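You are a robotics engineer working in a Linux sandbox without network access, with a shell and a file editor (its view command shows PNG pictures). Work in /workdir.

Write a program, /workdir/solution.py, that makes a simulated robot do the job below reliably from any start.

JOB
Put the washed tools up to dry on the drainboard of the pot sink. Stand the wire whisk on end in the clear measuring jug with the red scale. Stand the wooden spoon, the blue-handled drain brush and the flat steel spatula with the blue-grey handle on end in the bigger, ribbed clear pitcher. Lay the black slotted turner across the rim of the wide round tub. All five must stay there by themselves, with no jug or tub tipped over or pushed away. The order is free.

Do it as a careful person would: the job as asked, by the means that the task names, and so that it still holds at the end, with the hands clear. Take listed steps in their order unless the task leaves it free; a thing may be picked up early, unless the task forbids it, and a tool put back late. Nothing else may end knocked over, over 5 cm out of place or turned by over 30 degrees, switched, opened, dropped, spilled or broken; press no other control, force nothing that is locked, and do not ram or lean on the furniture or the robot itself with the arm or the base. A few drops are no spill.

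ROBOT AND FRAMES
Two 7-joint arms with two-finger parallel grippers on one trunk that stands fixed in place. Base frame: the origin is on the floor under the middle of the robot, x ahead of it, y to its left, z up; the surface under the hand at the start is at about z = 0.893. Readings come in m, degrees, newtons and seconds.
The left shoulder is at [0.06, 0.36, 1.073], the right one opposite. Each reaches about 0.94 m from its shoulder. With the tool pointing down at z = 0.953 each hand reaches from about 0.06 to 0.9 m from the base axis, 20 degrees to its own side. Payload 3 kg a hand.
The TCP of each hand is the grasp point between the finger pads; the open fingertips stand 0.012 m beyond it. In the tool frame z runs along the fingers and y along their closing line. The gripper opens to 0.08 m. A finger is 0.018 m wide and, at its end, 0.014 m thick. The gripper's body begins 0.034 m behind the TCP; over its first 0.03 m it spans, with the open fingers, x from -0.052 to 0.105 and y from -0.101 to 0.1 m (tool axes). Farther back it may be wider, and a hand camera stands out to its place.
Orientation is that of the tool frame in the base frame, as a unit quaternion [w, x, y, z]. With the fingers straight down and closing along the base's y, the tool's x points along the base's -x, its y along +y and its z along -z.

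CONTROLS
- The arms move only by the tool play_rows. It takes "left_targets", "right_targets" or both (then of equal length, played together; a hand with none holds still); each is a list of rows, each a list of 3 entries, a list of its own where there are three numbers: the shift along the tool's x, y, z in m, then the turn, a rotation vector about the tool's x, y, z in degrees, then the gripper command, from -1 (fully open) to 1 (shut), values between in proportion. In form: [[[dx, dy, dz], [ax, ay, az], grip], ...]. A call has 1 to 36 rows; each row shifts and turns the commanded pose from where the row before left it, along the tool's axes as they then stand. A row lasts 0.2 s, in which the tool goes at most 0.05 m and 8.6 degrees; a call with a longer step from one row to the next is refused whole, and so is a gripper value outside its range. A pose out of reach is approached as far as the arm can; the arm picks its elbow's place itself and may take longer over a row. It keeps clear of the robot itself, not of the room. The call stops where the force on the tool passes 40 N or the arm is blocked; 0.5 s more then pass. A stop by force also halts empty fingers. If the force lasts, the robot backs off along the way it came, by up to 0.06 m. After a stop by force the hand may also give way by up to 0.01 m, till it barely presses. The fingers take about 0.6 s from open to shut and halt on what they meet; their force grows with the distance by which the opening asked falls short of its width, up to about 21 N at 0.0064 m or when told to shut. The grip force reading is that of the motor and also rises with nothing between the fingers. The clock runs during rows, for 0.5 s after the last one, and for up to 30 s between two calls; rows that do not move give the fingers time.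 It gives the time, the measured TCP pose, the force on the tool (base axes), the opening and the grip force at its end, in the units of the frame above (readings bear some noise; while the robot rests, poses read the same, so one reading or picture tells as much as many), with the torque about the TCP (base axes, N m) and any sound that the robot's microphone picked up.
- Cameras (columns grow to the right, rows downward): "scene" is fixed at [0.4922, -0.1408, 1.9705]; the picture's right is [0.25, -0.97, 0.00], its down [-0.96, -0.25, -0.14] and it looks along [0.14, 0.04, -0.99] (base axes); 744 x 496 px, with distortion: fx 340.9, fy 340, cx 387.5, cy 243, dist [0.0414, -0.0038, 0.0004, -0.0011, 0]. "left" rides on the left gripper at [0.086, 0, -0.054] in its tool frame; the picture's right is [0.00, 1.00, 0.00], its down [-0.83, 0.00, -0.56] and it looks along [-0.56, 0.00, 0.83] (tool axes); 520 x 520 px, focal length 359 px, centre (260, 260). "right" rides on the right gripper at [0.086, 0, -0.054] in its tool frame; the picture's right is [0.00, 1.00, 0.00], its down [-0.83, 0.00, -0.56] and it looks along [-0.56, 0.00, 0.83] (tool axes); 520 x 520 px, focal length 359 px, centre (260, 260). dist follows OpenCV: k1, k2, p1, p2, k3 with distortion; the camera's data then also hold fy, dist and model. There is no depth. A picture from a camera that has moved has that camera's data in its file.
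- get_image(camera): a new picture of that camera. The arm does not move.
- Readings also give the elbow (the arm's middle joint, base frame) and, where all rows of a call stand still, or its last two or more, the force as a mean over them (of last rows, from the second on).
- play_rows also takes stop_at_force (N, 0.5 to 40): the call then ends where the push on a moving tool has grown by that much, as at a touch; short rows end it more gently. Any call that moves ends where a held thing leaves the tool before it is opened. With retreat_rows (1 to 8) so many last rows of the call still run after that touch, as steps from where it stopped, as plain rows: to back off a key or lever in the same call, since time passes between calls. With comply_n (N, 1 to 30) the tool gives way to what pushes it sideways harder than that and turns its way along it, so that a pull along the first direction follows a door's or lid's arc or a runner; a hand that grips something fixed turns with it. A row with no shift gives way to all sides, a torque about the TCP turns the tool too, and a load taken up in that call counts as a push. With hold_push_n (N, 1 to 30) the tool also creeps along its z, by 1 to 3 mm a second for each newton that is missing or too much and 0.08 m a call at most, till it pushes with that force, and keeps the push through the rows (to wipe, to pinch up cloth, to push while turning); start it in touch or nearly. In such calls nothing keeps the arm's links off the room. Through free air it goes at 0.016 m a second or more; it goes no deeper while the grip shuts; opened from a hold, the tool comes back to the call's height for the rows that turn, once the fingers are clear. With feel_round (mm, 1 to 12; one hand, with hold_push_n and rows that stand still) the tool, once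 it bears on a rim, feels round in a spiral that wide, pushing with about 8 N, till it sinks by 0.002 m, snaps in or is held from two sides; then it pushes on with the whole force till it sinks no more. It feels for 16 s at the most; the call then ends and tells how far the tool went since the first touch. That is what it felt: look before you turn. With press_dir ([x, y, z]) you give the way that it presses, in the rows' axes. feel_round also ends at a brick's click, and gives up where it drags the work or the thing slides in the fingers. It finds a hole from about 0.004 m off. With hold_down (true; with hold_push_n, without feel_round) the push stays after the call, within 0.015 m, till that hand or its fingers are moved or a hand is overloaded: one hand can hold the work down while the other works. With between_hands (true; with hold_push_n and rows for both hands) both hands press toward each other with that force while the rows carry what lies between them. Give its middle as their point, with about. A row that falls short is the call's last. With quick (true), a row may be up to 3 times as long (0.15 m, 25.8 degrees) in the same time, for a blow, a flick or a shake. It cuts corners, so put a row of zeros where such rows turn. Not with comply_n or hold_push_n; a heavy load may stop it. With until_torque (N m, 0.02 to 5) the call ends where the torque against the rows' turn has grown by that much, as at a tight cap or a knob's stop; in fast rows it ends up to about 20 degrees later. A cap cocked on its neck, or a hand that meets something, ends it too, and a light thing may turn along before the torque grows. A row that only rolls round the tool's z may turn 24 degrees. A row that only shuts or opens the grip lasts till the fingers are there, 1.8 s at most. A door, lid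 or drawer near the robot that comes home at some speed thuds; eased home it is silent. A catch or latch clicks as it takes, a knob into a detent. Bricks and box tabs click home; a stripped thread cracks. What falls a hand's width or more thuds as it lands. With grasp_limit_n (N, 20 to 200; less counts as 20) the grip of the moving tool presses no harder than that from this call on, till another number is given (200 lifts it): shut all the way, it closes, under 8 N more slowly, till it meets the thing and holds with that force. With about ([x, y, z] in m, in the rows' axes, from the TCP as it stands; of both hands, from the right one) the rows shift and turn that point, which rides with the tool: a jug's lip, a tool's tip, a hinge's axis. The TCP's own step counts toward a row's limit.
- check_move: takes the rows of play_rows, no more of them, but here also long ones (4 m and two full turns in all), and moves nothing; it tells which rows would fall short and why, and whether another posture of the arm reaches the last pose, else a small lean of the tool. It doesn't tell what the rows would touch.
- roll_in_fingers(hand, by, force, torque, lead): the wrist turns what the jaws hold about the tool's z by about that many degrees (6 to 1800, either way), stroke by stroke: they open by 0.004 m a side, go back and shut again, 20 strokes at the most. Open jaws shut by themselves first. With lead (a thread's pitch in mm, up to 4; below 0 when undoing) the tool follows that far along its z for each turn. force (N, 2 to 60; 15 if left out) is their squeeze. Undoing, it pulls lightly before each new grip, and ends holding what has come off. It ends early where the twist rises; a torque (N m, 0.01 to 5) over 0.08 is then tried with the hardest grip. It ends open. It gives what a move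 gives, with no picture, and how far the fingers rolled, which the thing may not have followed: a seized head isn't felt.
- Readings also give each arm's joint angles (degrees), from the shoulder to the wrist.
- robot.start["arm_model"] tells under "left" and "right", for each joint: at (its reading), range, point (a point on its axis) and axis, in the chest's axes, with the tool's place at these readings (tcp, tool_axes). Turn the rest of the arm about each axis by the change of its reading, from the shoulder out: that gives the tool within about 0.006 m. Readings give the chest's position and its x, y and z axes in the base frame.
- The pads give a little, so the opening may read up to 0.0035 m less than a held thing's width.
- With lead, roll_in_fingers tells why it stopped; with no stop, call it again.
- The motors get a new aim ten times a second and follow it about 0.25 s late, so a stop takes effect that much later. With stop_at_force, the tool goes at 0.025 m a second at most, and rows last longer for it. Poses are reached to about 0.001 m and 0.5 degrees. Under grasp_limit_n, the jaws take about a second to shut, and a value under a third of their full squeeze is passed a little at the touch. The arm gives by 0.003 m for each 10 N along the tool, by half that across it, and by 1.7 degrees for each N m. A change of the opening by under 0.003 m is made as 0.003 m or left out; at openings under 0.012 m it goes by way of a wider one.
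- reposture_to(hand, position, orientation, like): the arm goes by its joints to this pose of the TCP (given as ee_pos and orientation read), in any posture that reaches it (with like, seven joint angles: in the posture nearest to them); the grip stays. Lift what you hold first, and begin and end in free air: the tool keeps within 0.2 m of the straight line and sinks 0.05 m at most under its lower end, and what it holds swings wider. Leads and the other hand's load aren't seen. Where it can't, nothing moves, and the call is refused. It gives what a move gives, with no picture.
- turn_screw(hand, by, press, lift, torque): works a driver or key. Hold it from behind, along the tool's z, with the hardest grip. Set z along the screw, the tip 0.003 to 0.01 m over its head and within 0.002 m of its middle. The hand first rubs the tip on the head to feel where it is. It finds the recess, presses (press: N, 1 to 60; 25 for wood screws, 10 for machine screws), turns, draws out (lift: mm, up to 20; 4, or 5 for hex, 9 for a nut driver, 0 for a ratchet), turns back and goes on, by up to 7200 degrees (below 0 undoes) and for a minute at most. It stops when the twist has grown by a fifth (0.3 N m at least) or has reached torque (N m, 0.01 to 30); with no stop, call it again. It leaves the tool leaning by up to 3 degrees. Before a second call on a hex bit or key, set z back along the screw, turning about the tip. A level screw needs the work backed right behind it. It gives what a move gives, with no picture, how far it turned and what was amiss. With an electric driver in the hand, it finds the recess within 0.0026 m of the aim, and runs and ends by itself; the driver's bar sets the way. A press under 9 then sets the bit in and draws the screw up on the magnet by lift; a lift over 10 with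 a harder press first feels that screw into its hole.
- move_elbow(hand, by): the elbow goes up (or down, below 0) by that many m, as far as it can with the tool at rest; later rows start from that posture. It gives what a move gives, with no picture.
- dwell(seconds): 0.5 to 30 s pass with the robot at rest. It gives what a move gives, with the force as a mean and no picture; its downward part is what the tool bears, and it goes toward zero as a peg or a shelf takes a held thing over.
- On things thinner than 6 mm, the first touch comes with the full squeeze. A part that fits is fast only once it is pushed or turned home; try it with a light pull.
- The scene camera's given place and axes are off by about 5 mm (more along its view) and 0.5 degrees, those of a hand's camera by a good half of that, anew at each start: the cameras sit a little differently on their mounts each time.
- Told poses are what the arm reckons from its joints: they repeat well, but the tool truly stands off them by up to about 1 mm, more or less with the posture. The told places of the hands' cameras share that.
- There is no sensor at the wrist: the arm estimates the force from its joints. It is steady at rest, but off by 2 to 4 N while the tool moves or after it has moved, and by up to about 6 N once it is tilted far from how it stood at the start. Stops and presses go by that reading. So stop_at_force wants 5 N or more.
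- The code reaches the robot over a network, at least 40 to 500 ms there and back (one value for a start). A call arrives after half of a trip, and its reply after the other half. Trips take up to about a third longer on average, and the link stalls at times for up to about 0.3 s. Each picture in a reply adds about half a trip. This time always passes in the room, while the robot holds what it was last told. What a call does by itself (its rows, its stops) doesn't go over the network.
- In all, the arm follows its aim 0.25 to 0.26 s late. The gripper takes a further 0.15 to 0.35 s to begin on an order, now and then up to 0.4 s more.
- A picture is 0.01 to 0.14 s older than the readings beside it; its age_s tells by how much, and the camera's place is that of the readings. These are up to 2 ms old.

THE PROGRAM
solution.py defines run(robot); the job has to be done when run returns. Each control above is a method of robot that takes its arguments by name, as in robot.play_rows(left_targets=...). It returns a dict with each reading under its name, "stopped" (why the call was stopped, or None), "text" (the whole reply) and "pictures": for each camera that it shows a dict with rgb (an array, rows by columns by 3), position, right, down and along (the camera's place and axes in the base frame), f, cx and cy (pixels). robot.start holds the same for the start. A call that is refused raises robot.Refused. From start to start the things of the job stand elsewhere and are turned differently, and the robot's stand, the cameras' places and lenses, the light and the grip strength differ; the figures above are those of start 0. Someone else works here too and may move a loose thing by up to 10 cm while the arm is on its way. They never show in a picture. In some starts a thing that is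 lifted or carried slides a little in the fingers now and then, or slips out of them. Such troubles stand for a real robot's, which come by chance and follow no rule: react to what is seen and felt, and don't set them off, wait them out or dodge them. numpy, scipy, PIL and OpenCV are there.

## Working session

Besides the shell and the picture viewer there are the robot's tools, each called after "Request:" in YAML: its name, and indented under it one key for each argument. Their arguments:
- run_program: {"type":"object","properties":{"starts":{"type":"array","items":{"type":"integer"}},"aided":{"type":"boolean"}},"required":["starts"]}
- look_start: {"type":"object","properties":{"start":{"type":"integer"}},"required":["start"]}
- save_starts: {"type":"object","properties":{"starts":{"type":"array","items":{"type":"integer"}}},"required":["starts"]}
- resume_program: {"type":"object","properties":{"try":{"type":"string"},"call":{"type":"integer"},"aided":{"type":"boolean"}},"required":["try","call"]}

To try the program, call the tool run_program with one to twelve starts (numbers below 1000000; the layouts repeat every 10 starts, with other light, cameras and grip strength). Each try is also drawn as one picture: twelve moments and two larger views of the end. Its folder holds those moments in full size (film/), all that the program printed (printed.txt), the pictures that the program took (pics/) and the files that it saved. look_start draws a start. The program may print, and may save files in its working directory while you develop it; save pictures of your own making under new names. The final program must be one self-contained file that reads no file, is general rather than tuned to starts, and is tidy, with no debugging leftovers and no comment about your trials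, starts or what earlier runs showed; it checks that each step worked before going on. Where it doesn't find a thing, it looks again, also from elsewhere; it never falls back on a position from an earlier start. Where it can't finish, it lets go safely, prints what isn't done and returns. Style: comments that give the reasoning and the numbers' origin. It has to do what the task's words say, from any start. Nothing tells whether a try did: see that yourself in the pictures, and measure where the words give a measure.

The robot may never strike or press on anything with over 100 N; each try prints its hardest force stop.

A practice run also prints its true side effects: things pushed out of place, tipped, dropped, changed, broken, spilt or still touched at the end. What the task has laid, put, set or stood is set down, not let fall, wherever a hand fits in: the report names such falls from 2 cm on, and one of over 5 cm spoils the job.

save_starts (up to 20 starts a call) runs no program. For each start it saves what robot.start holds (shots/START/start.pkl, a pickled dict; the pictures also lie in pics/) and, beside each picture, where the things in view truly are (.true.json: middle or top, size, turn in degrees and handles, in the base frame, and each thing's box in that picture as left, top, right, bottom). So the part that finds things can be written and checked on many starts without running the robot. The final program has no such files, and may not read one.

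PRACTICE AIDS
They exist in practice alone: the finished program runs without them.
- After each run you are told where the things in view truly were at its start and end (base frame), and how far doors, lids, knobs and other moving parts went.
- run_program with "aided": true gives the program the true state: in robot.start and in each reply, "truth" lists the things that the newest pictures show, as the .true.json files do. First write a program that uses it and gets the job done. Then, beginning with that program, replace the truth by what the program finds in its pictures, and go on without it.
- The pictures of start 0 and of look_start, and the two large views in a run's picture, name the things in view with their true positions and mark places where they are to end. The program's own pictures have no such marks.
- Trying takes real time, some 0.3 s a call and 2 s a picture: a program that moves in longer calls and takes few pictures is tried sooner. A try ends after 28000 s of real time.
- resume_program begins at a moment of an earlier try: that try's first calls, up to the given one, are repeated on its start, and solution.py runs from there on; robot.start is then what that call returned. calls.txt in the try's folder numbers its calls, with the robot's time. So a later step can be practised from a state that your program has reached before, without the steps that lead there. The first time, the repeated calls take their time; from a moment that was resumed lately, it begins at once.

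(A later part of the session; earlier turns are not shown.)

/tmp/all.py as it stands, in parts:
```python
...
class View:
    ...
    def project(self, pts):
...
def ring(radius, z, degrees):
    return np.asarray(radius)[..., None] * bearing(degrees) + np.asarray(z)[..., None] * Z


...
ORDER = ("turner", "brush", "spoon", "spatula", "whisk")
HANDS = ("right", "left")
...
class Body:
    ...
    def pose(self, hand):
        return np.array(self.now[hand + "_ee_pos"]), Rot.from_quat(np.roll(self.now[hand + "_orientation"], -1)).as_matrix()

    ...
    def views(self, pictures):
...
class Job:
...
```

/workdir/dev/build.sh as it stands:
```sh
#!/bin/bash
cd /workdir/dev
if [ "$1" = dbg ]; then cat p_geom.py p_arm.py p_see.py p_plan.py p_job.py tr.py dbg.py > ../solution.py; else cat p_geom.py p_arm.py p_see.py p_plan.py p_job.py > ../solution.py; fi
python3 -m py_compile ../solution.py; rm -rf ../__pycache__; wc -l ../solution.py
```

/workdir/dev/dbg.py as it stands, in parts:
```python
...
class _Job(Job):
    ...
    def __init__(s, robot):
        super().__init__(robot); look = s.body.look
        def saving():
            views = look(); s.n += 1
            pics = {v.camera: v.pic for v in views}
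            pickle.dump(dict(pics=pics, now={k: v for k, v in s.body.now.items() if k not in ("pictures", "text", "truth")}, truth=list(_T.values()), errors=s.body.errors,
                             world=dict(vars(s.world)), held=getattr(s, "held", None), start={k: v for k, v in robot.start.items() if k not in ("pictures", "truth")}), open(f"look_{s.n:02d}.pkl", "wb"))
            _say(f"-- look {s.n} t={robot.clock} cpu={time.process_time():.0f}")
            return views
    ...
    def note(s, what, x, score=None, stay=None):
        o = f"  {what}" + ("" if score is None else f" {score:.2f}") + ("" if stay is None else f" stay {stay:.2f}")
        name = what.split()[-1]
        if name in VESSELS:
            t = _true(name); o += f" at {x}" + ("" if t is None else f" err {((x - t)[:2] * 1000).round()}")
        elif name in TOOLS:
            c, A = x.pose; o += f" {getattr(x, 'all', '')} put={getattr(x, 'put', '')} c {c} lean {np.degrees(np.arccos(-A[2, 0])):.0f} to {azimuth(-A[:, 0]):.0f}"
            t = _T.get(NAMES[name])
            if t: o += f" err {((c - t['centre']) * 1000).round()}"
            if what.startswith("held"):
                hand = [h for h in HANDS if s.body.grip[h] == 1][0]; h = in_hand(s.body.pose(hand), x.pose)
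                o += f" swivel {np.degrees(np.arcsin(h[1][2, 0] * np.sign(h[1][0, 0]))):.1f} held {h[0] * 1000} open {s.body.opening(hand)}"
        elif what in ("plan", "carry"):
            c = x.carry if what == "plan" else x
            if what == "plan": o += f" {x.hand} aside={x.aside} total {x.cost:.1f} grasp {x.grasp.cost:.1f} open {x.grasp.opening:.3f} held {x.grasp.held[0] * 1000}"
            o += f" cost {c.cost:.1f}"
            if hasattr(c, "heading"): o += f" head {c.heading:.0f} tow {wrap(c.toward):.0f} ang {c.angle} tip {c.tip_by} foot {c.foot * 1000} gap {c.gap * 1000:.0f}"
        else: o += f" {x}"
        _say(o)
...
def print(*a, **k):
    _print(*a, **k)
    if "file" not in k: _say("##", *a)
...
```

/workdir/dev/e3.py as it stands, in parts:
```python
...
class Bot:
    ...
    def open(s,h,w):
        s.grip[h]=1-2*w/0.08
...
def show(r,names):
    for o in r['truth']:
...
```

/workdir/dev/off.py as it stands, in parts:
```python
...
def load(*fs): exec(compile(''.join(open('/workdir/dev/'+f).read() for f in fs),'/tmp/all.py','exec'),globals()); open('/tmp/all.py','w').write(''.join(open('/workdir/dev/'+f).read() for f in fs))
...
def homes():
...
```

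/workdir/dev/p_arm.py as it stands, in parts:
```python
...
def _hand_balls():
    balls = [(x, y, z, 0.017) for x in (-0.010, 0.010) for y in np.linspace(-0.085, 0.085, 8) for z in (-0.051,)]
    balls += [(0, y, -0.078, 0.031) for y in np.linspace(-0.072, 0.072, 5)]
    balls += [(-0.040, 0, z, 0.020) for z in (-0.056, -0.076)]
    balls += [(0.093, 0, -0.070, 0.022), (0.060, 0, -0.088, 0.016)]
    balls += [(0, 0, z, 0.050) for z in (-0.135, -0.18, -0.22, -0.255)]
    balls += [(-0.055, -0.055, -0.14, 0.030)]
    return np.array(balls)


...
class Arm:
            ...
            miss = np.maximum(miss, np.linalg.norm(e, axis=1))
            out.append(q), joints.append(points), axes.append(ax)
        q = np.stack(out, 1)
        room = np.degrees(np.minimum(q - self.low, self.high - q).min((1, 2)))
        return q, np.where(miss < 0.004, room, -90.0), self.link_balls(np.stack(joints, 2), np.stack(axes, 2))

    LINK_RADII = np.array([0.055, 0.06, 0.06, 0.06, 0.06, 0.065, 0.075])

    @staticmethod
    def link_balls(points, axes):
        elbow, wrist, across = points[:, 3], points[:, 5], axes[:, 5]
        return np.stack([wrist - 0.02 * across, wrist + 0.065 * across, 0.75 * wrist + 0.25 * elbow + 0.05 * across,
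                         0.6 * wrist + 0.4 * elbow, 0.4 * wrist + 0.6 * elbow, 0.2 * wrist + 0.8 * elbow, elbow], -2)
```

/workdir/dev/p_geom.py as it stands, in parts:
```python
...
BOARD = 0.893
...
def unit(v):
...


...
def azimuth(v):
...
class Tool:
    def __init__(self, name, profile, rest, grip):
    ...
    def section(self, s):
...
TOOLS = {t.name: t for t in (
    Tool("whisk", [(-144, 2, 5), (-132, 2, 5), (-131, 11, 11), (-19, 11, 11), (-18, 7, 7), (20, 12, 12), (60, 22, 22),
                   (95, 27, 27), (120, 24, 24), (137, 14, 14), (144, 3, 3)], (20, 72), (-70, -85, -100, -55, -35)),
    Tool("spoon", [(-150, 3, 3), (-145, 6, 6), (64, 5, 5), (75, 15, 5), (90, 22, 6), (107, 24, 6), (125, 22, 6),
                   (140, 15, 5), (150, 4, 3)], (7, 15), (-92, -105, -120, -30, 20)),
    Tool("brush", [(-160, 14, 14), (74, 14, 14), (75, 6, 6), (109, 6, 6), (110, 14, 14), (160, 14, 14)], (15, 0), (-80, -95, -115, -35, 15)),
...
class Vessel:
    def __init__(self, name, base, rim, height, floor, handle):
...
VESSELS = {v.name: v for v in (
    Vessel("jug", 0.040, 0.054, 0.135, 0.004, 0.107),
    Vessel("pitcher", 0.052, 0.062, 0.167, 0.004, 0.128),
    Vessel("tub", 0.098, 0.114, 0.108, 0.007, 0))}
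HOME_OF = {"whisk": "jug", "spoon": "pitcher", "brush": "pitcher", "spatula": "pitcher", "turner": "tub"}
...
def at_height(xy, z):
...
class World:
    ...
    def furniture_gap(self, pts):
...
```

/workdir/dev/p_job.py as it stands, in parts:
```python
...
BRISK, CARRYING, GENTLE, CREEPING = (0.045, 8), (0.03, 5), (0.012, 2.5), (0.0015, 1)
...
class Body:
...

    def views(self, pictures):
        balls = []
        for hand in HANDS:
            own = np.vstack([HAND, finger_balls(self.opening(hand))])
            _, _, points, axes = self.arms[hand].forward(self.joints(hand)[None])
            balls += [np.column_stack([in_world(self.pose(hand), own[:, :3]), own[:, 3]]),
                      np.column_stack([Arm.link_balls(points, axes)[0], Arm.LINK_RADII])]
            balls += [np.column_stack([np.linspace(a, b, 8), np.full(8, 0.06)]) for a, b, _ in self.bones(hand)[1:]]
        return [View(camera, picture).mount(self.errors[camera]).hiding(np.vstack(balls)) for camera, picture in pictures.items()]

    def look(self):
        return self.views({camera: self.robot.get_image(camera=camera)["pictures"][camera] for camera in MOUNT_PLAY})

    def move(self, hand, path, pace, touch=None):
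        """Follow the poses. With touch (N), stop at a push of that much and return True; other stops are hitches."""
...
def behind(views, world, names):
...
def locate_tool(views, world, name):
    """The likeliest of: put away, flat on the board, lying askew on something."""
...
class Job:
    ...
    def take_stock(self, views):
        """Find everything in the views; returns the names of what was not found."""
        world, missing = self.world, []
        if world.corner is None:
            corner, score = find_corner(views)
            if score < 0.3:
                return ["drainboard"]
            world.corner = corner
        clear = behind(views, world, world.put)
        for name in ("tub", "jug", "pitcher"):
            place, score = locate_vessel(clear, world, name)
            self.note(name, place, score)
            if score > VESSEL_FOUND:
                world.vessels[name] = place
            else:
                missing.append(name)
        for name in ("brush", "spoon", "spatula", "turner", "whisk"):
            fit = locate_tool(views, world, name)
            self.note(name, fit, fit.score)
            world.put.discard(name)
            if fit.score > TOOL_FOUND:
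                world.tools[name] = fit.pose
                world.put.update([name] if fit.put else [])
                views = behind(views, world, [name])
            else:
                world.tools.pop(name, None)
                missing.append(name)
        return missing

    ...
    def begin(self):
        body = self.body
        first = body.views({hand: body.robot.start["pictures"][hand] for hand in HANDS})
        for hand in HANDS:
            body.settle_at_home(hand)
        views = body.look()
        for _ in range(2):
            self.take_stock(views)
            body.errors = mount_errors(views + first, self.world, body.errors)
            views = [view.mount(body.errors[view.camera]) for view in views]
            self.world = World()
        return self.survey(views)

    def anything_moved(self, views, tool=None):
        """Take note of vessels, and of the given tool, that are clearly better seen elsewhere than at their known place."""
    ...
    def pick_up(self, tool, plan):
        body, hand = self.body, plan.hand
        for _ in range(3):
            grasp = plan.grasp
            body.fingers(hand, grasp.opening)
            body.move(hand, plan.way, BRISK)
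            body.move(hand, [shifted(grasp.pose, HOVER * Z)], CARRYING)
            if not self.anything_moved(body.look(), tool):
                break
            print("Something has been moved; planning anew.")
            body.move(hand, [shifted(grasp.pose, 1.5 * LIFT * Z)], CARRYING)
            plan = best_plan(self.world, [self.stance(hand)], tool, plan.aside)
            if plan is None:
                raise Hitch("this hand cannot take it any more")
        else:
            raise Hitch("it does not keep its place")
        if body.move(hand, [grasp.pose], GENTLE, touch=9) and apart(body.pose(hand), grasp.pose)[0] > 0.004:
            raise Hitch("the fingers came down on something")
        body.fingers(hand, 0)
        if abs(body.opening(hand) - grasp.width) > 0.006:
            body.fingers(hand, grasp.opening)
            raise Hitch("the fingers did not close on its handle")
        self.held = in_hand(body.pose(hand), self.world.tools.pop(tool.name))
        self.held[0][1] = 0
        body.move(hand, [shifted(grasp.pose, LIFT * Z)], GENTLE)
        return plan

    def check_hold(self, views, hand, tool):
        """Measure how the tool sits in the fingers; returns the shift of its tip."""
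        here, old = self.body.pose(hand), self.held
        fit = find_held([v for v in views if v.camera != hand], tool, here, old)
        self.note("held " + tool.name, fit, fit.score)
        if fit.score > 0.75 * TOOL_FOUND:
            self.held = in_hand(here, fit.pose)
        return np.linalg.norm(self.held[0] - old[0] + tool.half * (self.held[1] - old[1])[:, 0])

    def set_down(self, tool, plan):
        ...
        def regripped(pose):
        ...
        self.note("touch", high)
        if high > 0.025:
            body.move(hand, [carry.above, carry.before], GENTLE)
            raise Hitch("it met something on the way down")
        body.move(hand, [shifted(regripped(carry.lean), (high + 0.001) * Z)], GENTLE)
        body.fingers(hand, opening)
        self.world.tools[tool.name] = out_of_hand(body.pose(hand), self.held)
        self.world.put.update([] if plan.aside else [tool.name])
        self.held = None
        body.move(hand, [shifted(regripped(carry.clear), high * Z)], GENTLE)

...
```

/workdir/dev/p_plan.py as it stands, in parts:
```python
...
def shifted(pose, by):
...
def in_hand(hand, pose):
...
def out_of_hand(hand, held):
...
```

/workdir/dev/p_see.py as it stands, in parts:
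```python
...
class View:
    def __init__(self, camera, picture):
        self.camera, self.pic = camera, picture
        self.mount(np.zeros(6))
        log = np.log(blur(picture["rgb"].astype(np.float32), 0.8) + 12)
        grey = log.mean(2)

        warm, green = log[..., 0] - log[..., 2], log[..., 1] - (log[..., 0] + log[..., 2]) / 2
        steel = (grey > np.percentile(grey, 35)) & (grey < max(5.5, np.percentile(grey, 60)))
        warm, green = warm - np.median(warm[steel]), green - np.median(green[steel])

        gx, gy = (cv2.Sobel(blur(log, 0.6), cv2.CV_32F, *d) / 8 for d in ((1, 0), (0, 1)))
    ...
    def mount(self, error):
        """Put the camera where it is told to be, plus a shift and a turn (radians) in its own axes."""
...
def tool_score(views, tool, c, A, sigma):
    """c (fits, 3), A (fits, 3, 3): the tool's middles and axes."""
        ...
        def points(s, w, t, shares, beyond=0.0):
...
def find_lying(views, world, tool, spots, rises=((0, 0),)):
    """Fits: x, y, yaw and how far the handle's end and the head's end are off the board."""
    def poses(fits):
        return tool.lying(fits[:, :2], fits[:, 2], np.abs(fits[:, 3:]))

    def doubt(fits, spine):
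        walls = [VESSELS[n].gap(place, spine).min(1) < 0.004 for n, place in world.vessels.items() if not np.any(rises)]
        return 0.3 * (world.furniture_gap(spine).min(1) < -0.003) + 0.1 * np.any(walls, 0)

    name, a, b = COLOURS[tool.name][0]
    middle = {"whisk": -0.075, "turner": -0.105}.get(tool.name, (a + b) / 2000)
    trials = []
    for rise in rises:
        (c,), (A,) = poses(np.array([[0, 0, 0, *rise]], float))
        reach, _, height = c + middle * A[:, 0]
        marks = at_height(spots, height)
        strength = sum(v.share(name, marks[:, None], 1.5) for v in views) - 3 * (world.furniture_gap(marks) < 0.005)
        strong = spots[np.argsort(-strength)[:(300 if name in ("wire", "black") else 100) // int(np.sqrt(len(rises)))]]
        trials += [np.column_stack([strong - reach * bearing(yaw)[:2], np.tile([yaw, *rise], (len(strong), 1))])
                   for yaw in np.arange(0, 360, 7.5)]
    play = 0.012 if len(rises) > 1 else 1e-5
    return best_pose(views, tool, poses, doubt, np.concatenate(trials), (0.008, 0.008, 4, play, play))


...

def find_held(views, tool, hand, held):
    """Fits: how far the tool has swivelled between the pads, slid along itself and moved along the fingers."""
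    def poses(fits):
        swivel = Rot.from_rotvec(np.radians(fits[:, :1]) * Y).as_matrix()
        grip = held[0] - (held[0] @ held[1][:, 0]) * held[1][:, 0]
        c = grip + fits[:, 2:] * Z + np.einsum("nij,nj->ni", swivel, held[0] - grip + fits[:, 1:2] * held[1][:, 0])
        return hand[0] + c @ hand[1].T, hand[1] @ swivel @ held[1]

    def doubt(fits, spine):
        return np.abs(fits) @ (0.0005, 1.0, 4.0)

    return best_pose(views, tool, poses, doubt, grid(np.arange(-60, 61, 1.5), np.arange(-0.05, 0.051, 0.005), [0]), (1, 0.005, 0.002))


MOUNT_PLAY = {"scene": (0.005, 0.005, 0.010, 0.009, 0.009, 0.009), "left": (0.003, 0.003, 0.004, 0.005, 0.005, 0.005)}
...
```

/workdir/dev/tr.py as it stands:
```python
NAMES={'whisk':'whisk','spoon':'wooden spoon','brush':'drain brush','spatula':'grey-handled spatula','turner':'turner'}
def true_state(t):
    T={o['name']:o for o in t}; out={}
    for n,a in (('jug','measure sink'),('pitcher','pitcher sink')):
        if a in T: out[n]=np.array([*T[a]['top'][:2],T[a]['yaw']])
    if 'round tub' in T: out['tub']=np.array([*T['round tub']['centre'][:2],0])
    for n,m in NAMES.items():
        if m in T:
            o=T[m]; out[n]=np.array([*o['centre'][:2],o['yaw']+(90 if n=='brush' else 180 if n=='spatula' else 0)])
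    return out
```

```bash
cd /workdir; cat runs/007_start33/log.txt | cut -c1-170 | tail -62; wc -l dev/p_*.py; cut -c1-150 runs/007_start33/calls.txt | sed -n 8,30p
```

```text
-- look 1 t=6.5 cpu=1
  tub 0.45 at [0.781 0.1   1.555] err [1. 0.]
  jug 0.73 at [  0.705  -0.247 357.653] err [5. 3.]
  pitcher 0.49 at [  0.826  -0.106 270.153] err [6. 4.]
  brush 0.65 [0.65, 0.05] put=False c [0.473 0.094 0.908] lean 90 to 180 err [3. 4. 0.]
  spoon 0.43 [0.43, 0.06, 0.37] put=False c [0.473 0.161 0.9  ] lean 91 to 178 err [35.  4. -1.]
  spatula 0.58 [0.58, 0.06] put=False c [ 0.522 -0.007  0.898] lean 89 to -0 err [5. 3. 0.]
  turner 0.66 [0.66, 0.24] put=False c [ 0.526 -0.109  0.903] lean 90 to -5 err [5. 3. 0.]
  whisk 0.55 [0.53, 0.17, 0.55] put=False c [ 0.44  -0.292  0.922] lean 95 to -162 err [2. 1. 2.]
  tub 0.49 at [0.777 0.101 1.102] err [-3.  1.]
  jug 0.79 at [  0.701  -0.252 357.155] err [ 1. -2.]
  pitcher 0.59 at [  0.819  -0.11  271.836] err [-1. -0.]
  brush 0.80 [0.8, 0.05] put=False c [0.468 0.089 0.908] lean 90 to -180 err [-2. -1.  0.]
  spoon 0.81 [0.81, 0.06] put=False c [0.438 0.156 0.9  ] lean 91 to 178 err [ 0. -1. -1.]
  spatula 0.71 [0.71, 0.05] put=False c [ 0.518 -0.011  0.898] lean 89 to 0 err [ 1. -1.  0.]
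  turner 0.72 [0.72, 0.25] put=False c [ 0.522 -0.113  0.903] lean 90 to -5 err [ 1. -1.  0.]
  whisk 0.58 [0.58, 0.16] put=False c [ 0.436 -0.297  0.913] lean 94 to -163 err [-2. -4. -7.]
  tub 0.49 at [0.777 0.101 0.   ] err [-3.  1.]
  jug 0.79 at [  0.701  -0.252 357.007] err [ 1. -2.]
  pitcher 0.59 at [  0.82   -0.111 272.468] err [ 0. -1.]
  brush 0.80 [0.8, 0.05] put=False c [0.468 0.09  0.908] lean 90 to 180 err [-2. -0.  0.]
  spoon 0.81 [0.81, 0.06] put=False c [0.439 0.157 0.9  ] lean 91 to 178 err [ 1.  0. -1.]
  spatula 0.71 [0.71, 0.05] put=False c [ 0.518 -0.011  0.898] lean 89 to 0 err [ 1. -1.  0.]
  turner 0.71 [0.71, 0.25] put=False c [ 0.521 -0.112  0.903] lean 90 to -5 err [ 0. -0.  0.]
  whisk 0.60 [0.6, 0.16] put=False c [ 0.436 -0.296  0.913] lean 94 to -163 err [-2. -3. -7.]
## Taking the turner with the left hand.
  plan left aside=False total 1.1 grasp 0.0 open 0.048 held [-62.      0.      3.192] cost 0.8
-- look 2 t=29.9 cpu=15
  tub 0.35 stay 0.33 at [0.787 0.099 4.531] err [ 7. -1.]
  jug 0.77 stay 0.77 at [  0.701  -0.252 357.193] err [ 1. -2.]
  pitcher 0.53 stay 0.53 at [  0.821  -0.109 271.434] err [1. 1.]
  turner 0.44 stay 0.43 [0.44, 0.27, 0.4] put=False c [ 0.272 -0.006  0.903] lean 90 to -91 err [-249.  106.    0.]
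## Hitch with the turner: it slipped out of the fingers
-- look 3 t=49.3 cpu=17
  tub 0.49 at [ 0.776  0.1   -0.104] err [-4.  0.]
  jug 0.77 at [  0.701  -0.252 357.5  ] err [ 1. -2.]
  pitcher 0.54 at [  0.821  -0.11  271.992] err [1. 0.]
  brush 0.80 [0.8, 0.04] put=False c [0.468 0.09  0.908] lean 90 to 180 err [-2. -0.  0.]
  spoon 0.82 [0.82, 0.06] put=False c [0.439 0.157 0.9  ] lean 91 to 178 err [ 1.  0. -1.]
  spatula 0.71 [0.71, 0.04] put=False c [ 0.518 -0.011  0.898] lean 89 to 0 err [ 1. -1.  0.]
  turner 0.68 [0.68, 0.26] put=False c [ 0.578 -0.094  0.903] lean 90 to 18 err [-0.  0.  0.]
  whisk 0.60 [0.6, 0.17] put=False c [ 0.434 -0.297  0.913] lean 94 to -162 err [-4. -4. -7.]
## Taking the turner with the left hand.
  plan left aside=False total 1.3 grasp 0.0 open 0.048 held [-62.     -0.      3.199] cost 1.0
-- look 4 t=62.2 cpu=22
  tub 0.35 stay 0.27 at [0.785 0.103 1.699] err [5. 3.]
  jug 0.77 stay 0.77 at [  0.701  -0.252 357.479] err [ 1. -2.]
  pitcher 0.53 stay 0.52 at [  0.822  -0.108 271.043] err [2. 2.]
  turner 0.43 stay 0.48 [0.43, 0.25, 0.41] put=False c [ 0.274 -0.252  0.903] lean 90 to 91 err [-304. -158.    0.]
-- look 5 t=78.0 cpu=24
  held turner 0.20  put= c [0.81  0.072 1.073] lean 91 to 139 err [ 32. -28.   3.] swivel 1.3 held [-105.502   -0.069    0.185] open 0.0196
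  tub 0.44 stay 0.42 at [ 0.777  0.1   -3.678] err [-3. -0.]
  jug 0.82 stay 0.82 at [  0.701  -0.252 358.588] err [ 1. -2.]
  pitcher 0.55 stay 0.55 at [  0.821  -0.11  271.93 ] err [1. 0.]
  carry cost 0.5
-- look 6 t=83.0 cpu=25
  held turner 0.21  put= c [0.776 0.102 1.064] lean 84 to 140 err [-0.  1.  1.] swivel -5.6 held [-60.17    0.002   8.352] open 0.0192
  tub 0.43 stay 0.42 at [ 0.776  0.1   -0.141] err [-4. -0.]
  jug 0.81 stay 0.81 at [  0.702  -0.251 358.749] err [ 2. -1.]
  pitcher 0.56 stay 0.55 at [  0.822  -0.109 272.037] err [2. 1.]
  touch -0.0008986693521007005
   98 dev/p_arm.py
  168 dev/p_geom.py
  336 dev/p_job.py
  232 dev/p_plan.py
  339 dev/p_see.py
 1173 total
8 29.9 s play_rows
9 30.0 s get_image
10 30.2 s get_image
11 30.5 s get_image
12 35.4 s play_rows
13 37.2 s play_rows
14 39.8 s play_rows
15 41.7 s play_rows
16 43.2 s play_rows
17 48.3 s play_rows
18 49.3 s reposture_to
19 49.4 s get_image
20 49.7 s get_image
21 49.9 s get_image
22 55.7 s play_rows
23 61.0 s play_rows
24 62.2 s play_rows
25 62.4 s get_image
26 62.6 s get_image
27 62.9 s get_image
28 68.0 s play_rows
29 69.3 s play_rows
30 71.9 s play_rows
```

```bash
cd /workdir; cat > dev/show.py <<'E'
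exec(open('/workdir/dev/off.py').read())
def getlook(run,n):
    d=pickle.load(open(glob.glob(f'/workdir/runs/{run}*/look_{n:02d}.pkl')[0],'rb'))
    job=Job(Record(start=d['start'])); job.body.now=d['now']; job.body.errors=d['errors']; vars(job.world).update(d['world']); job.held=d['held']
    return d,job,job.body.views(d['pics'])
def draw(v,world,extra=(),layer=None):
    im=v.pic['rgb'][...,::-1].copy()
    if layer: im=cv2.cvtColor((v.maps[layer]*255).astype(np.uint8),cv2.COLOR_GRAY2BGR)
    im[v.free==0]=(im[v.free==0]*0.6+np.array([0,50,0])).astype(np.uint8)
    for n,(c,A) in [*world.tools.items(),*extra]:
        t=TOOLS[n]; ac=unit(np.cross(A[:,0],c-v.place)); s,w,th=t.outline.T; h=np.hypot(w*(ac@A[:,1]),th*(ac@A[:,2]))
        for k in (-1,1):
            for u in v.project(c+s[:,None]*A[:,0]+k*h[:,None]*ac):
                if abs(u).max()<2000: cv2.circle(im,(int(round(u[0])),int(round(u[1]))),1,(0,0,255),-1)
    for n,p in world.vessels.items():
        V=VESSELS[n]
        for r,z in ((V.rim,V.height),(V.base,0.004)):
            for u in v.project(at_height(p[:2],BOARD)+ring(r,z,np.arange(0,360,20.))):
                if abs(u).max()<2000: cv2.circle(im,(int(round(u[0])),int(round(u[1]))),1,(255,255,0),-1)
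    return cv2.copyMakeBorder(im,0,520-im.shape[0],0,0,0)
if __name__=='__main__' and 'show.py' in sys.argv[0]:
    rows=[]
    for a in sys.argv[1:]:
        run,n,*layer=a.split(':'); d,job,V=getlook(run,int(n)); extra=[]
        if job.held is not None:
            h=[h for h in HANDS if d['now'][h+'_gripper_force']>5]
            nm=[n for n in ORDER if n not in job.world.tools]
            if h and nm: extra=[(nm[0],out_of_hand(job.body.pose(h[0]),job.held))]
        rows.append(np.hstack([draw(v,job.world,extra,*layer) for v in V]))
    cv2.imwrite('/tmp/m.png',np.vstack(rows))
E
python3 dev/show.py 007_start33:2 007_start33:2:black 007_start33:6
```

```text
(no output)
```

View /tmp/m.png

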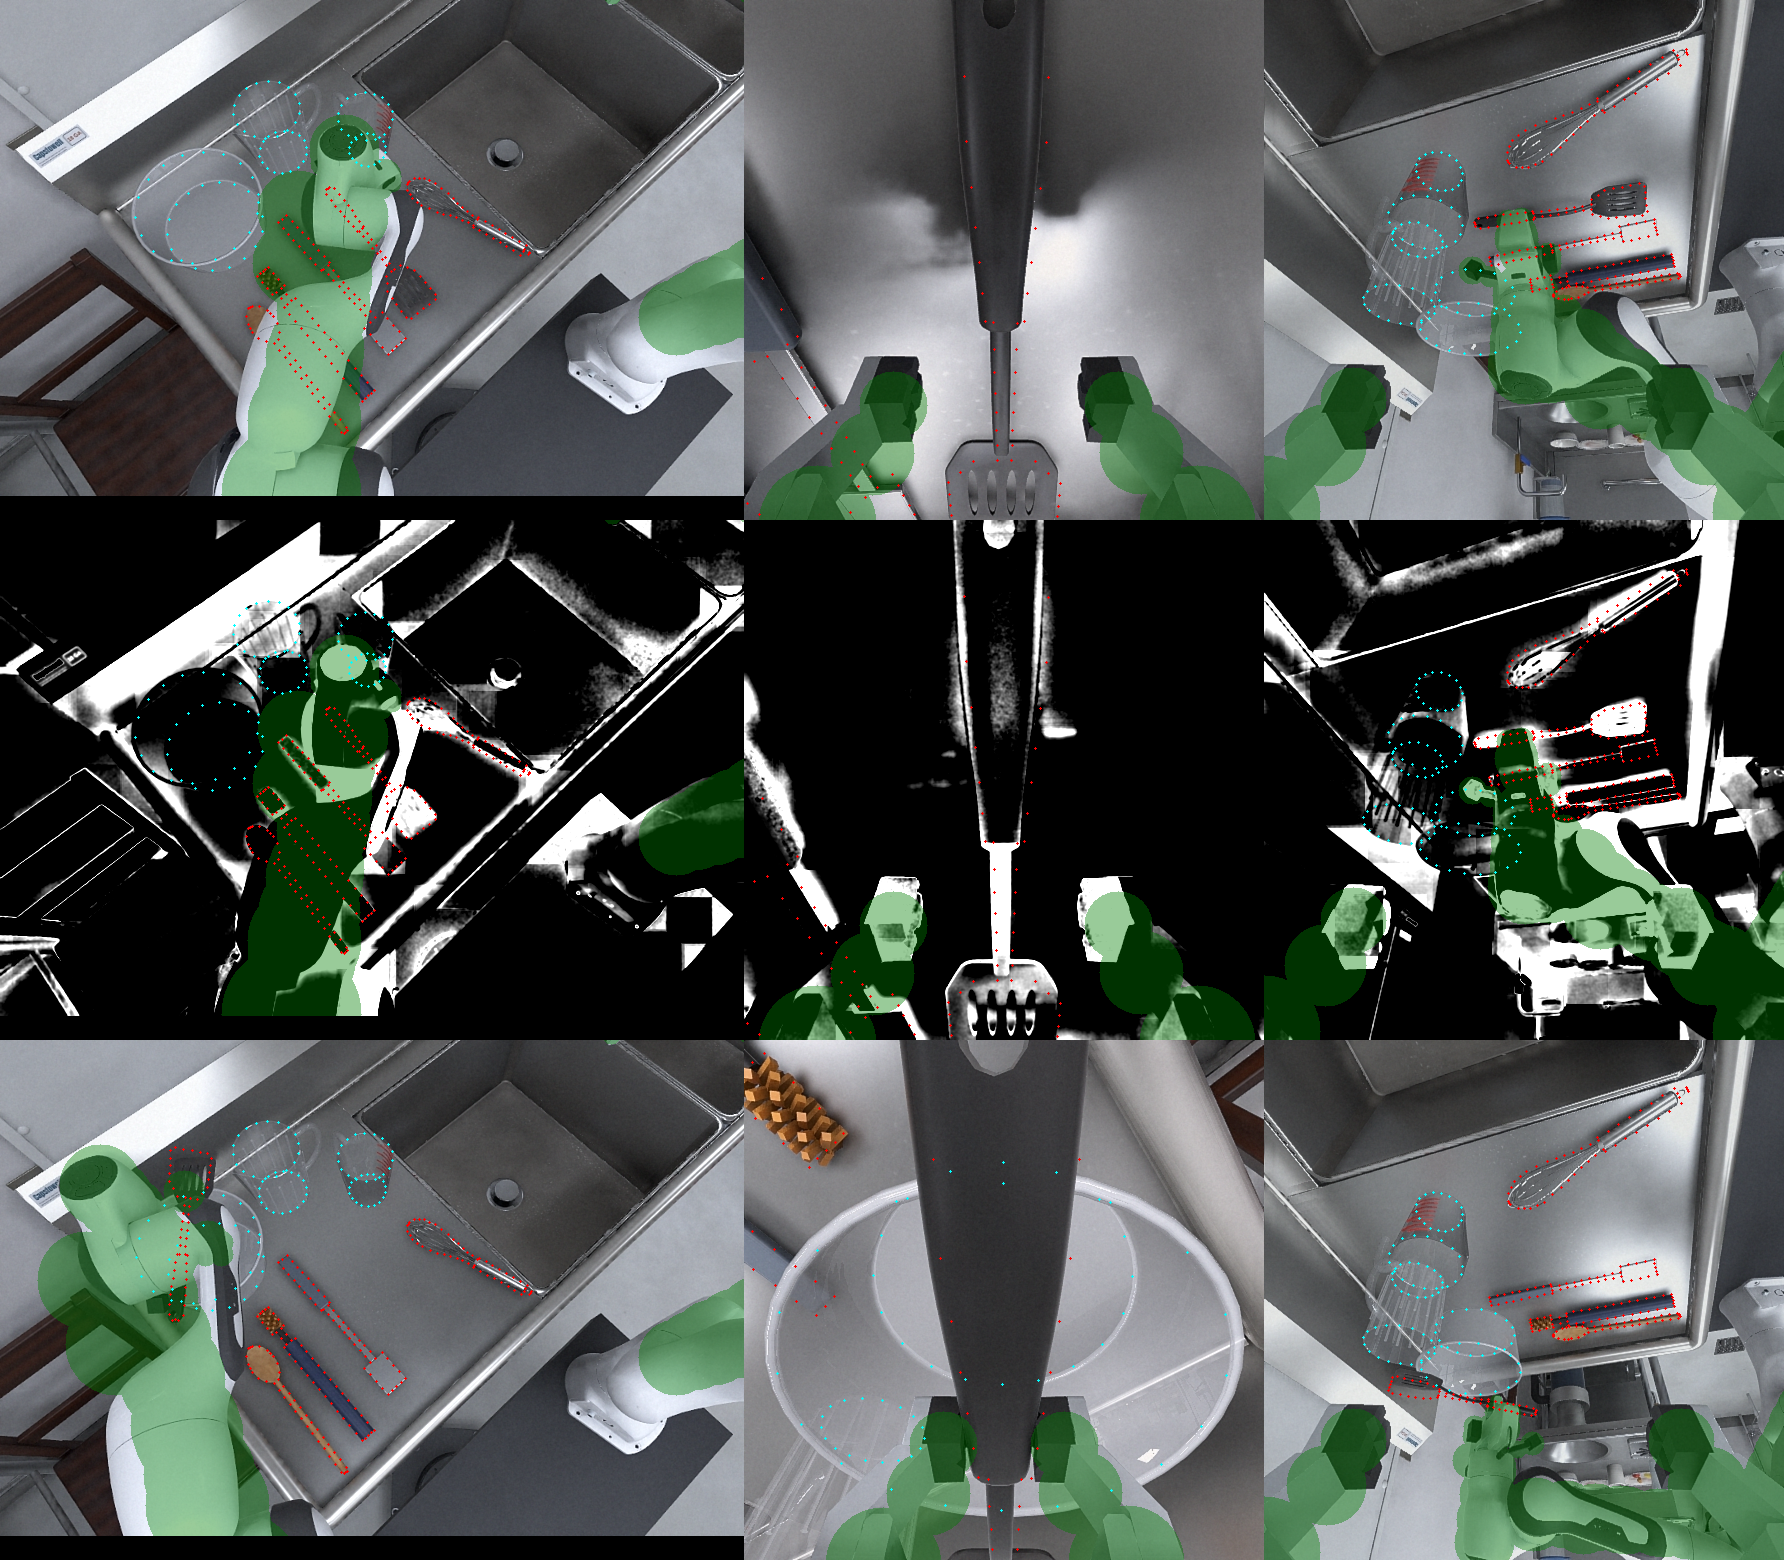

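```bash
cd /workdir; python3 - <<'E'
import re
def sub(f,a,b,n=1):
    s=open('dev/'+f).read(); assert a in s,(f,a); open('dev/'+f,'w').write(s.replace(a,b))
sub('p_see.py','''    def __init__(self, camera, picture):
        self.camera, self.pic = camera, picture
''','''    def __init__(self, camera, picture, shrink=1):
        if shrink > 1:
            picture = {**picture, **{k: picture[k] / shrink for k in ("f", "fy", "cx", "cy") if k in picture},
                       "rgb": cv2.resize(picture["rgb"], None, fx=1 / shrink, fy=1 / shrink, interpolation=cv2.INTER_AREA)}
        self.camera, self.pic = camera, picture
''')
sub('p_see.py','return 0.3 * (world.furniture_gap(spine).min(1) < -0.003) + 0.1 * np.any(walls, 0)','return 0.3 * ((world.furniture_gap(spine) - tool.section(0.9 * tool.s[::3])[0]).min(1) < -0.012) + 0.1 * np.any(walls, 0)')
sub('p_see.py','''    trials = []
    for rise in rises:
''','''    trials = []
    for rise in rises:
        if tool.name in world.tools:
            c, A = world.tools[tool.name]
            trials.append([(*c[:2], azimuth(A[:, 0]), *rise)])
''')
sub('p_arm.py','''    @staticmethod
    def link_balls(points, axes):
        elbow, wrist, across = points[:, 3], points[:, 5], axes[:, 5]''','''    def link_balls(self, points, axes):
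        elbow, wrist, across = points[:, 3], points[:, 5], axes[:, 5] * (1 if self.side == "right" else -1)''')
sub('p_arm.py','balls += [(-0.055, -0.055, -0.14, 0.030)]','balls += [(-0.055, y, -0.14, 0.030) for y in (-0.055, 0.055)]')
sub('p_job.py','Arm.link_balls(points, axes)','self.arms[hand].link_balls(points, axes)')
sub('p_job.py','def views(self, pictures):','def views(self, pictures, near=None):')
sub('p_job.py','View(camera, picture).mount','View(camera, picture, 4 if camera == near else 1).mount')
sub('p_job.py','''    def look(self):
        return self.views({camera: self.robot.get_image(camera=camera)["pictures"][camera] for camera in MOUNT_PLAY})''','''    def look(self, near=None):
        return self.views({camera: self.robot.get_image(camera=camera)["pictures"][camera] for camera in MOUNT_PLAY}, near)''')
sub('p_job.py','self.anything_moved(body.look(), tool)','self.anything_moved(body.look(hand), tool)')
sub('p_job.py','''            views = body.look()
            self.check_hold''','''            views = body.look(hand)
            self.check_hold''')
sub('p_job.py','''            views = body.look()
            if self.check_hold''','''            views = body.look(hand)
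            if self.check_hold''')
sub('p_job.py','find_held([v for v in views if v.camera != hand], tool','find_held(views, tool')
sub('p_job.py','''        self.held = None
        body.move(hand, [shifted(regripped(carry.clear), high * Z)], GENTLE)''','''        clear, self.held = shifted(regripped(carry.clear), high * Z), None
        body.move(hand, [clear], GENTLE)''')
sub('p_job.py','''        clear = behind(views, world, world.put)
        for name, old in''','''        clear = behind([view for view in views if view.pic["f"] > 200], world, world.put)
        for name, old in''')
sub('p_geom.py','Vessel("tub", 0.098, 0.114,','Vessel("tub", 0.098, 0.115,')
sub('dbg.py','''        def saving():
            views = look(); s.n += 1
            pics = {v.camera: v.pic for v in views}
''','''        def saving(near=None):
            pics = {c: robot.get_image(camera=c)["pictures"][c] for c in MOUNT_PLAY}; views = s.body.views(pics, near); s.n += 1
''')
sub('dbg.py','dict(pics=pics,','dict(pics=pics, near=near,')
sub('dbg.py','''        name = what.split()[-1]
''','''        name = what.split()[-1]
        if s.n == 1 and not s.body.errors["left"].any(): return
''')
sub('show.py',"job.body.views(d['pics'])","job.body.views(d['pics'],d.get('near') if shrink else None)")
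sub('show.py',"def getlook(run,n):","def getlook(run,n,shrink=False):")
E
cat > /tmp/t.py <<'E'
exec(open('/workdir/dev/show.py').read())
for run,n in (('007_start33',2),('007_start33',4),('007_start31',2)):
    d,job,V=getlook(run,n)
    for k in (1,2,3,4):
        V=[View(c,p,k if c=='left' else 1).mount(d['errors'][c]) for c,p in d['pics'].items()]
        c,A=job.world.tools['turner']; print(n,k,[tool_score([v],TOOLS['turner'],c[None],A[None],1.0).round(2) for v in V])
    V=job.body.views(d['pics'],'left'); f=locate_tool(V,job.world,'turner'); print(f.score,f.all,f.pose[0]-c)
for run,n in (('007_start33',5),('007_start33',6),('007_start31',3)):
    d,job,V=getlook(run,n); V=job.body.views(d['pics'],'left'); f=find_held(V,TOOLS['turner'],job.body.pose('left'),job.held); print(f.score,f.pose[0]-[o for o in d['truth'] if o['name']=='turner'][0]['centre'],in_hand(job.body.pose('left'),f.pose)[1][:,0])
E
python3 /tmp/t.py; python3 dev/show.py 007_start33:2; dev/build.sh dbg
```

```text
2 1 [array([0.19]), array([0.33]), array([0.52])]
2 2 [array([0.19]), array([0.51]), array([0.52])]
2 3 [array([0.19]), array([0.57]), array([0.52])]
2 4 [array([0.19]), array([0.57]), array([0.52])]
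0.5605337859617886 [0.56, 0.27] [-0.     0.002 -0.   ]
4 1 [array([0.25]), array([0.41]), array([0.5])]
4 2 [array([0.25]), array([0.61]), array([0.5])]
4 3 [array([0.25]), array([0.63]), array([0.5])]
4 4 [array([0.25]), array([0.62]), array([0.5])]
0.6031686009785507 [0.6, 0.25] [-0.001  0.     0.   ]
2 1 [array([0.32]), array([0.18]), array([0.64])]
2 2 [array([0.32]), array([0.41]), array([0.64])]
2 3 [array([0.32]), array([0.44]), array([0.64])]
2 4 [array([0.32]), array([0.43]), array([0.64])]
0.5683795132037424 [0.57, 0.29] [-0.001 -0.     0.   ]
0.2756159223740993 [ 0.006 -0.006  0.003] [-1.    -0.002 -0.028]
0.27473893846249614 [-0.001  0.002 -0.   ] [-0.996 -0.002  0.088]
0.4849991538224069 [-0.    -0.004  0.003] [ 0.998  0.002 -0.055]
1242 ../solution.py
```

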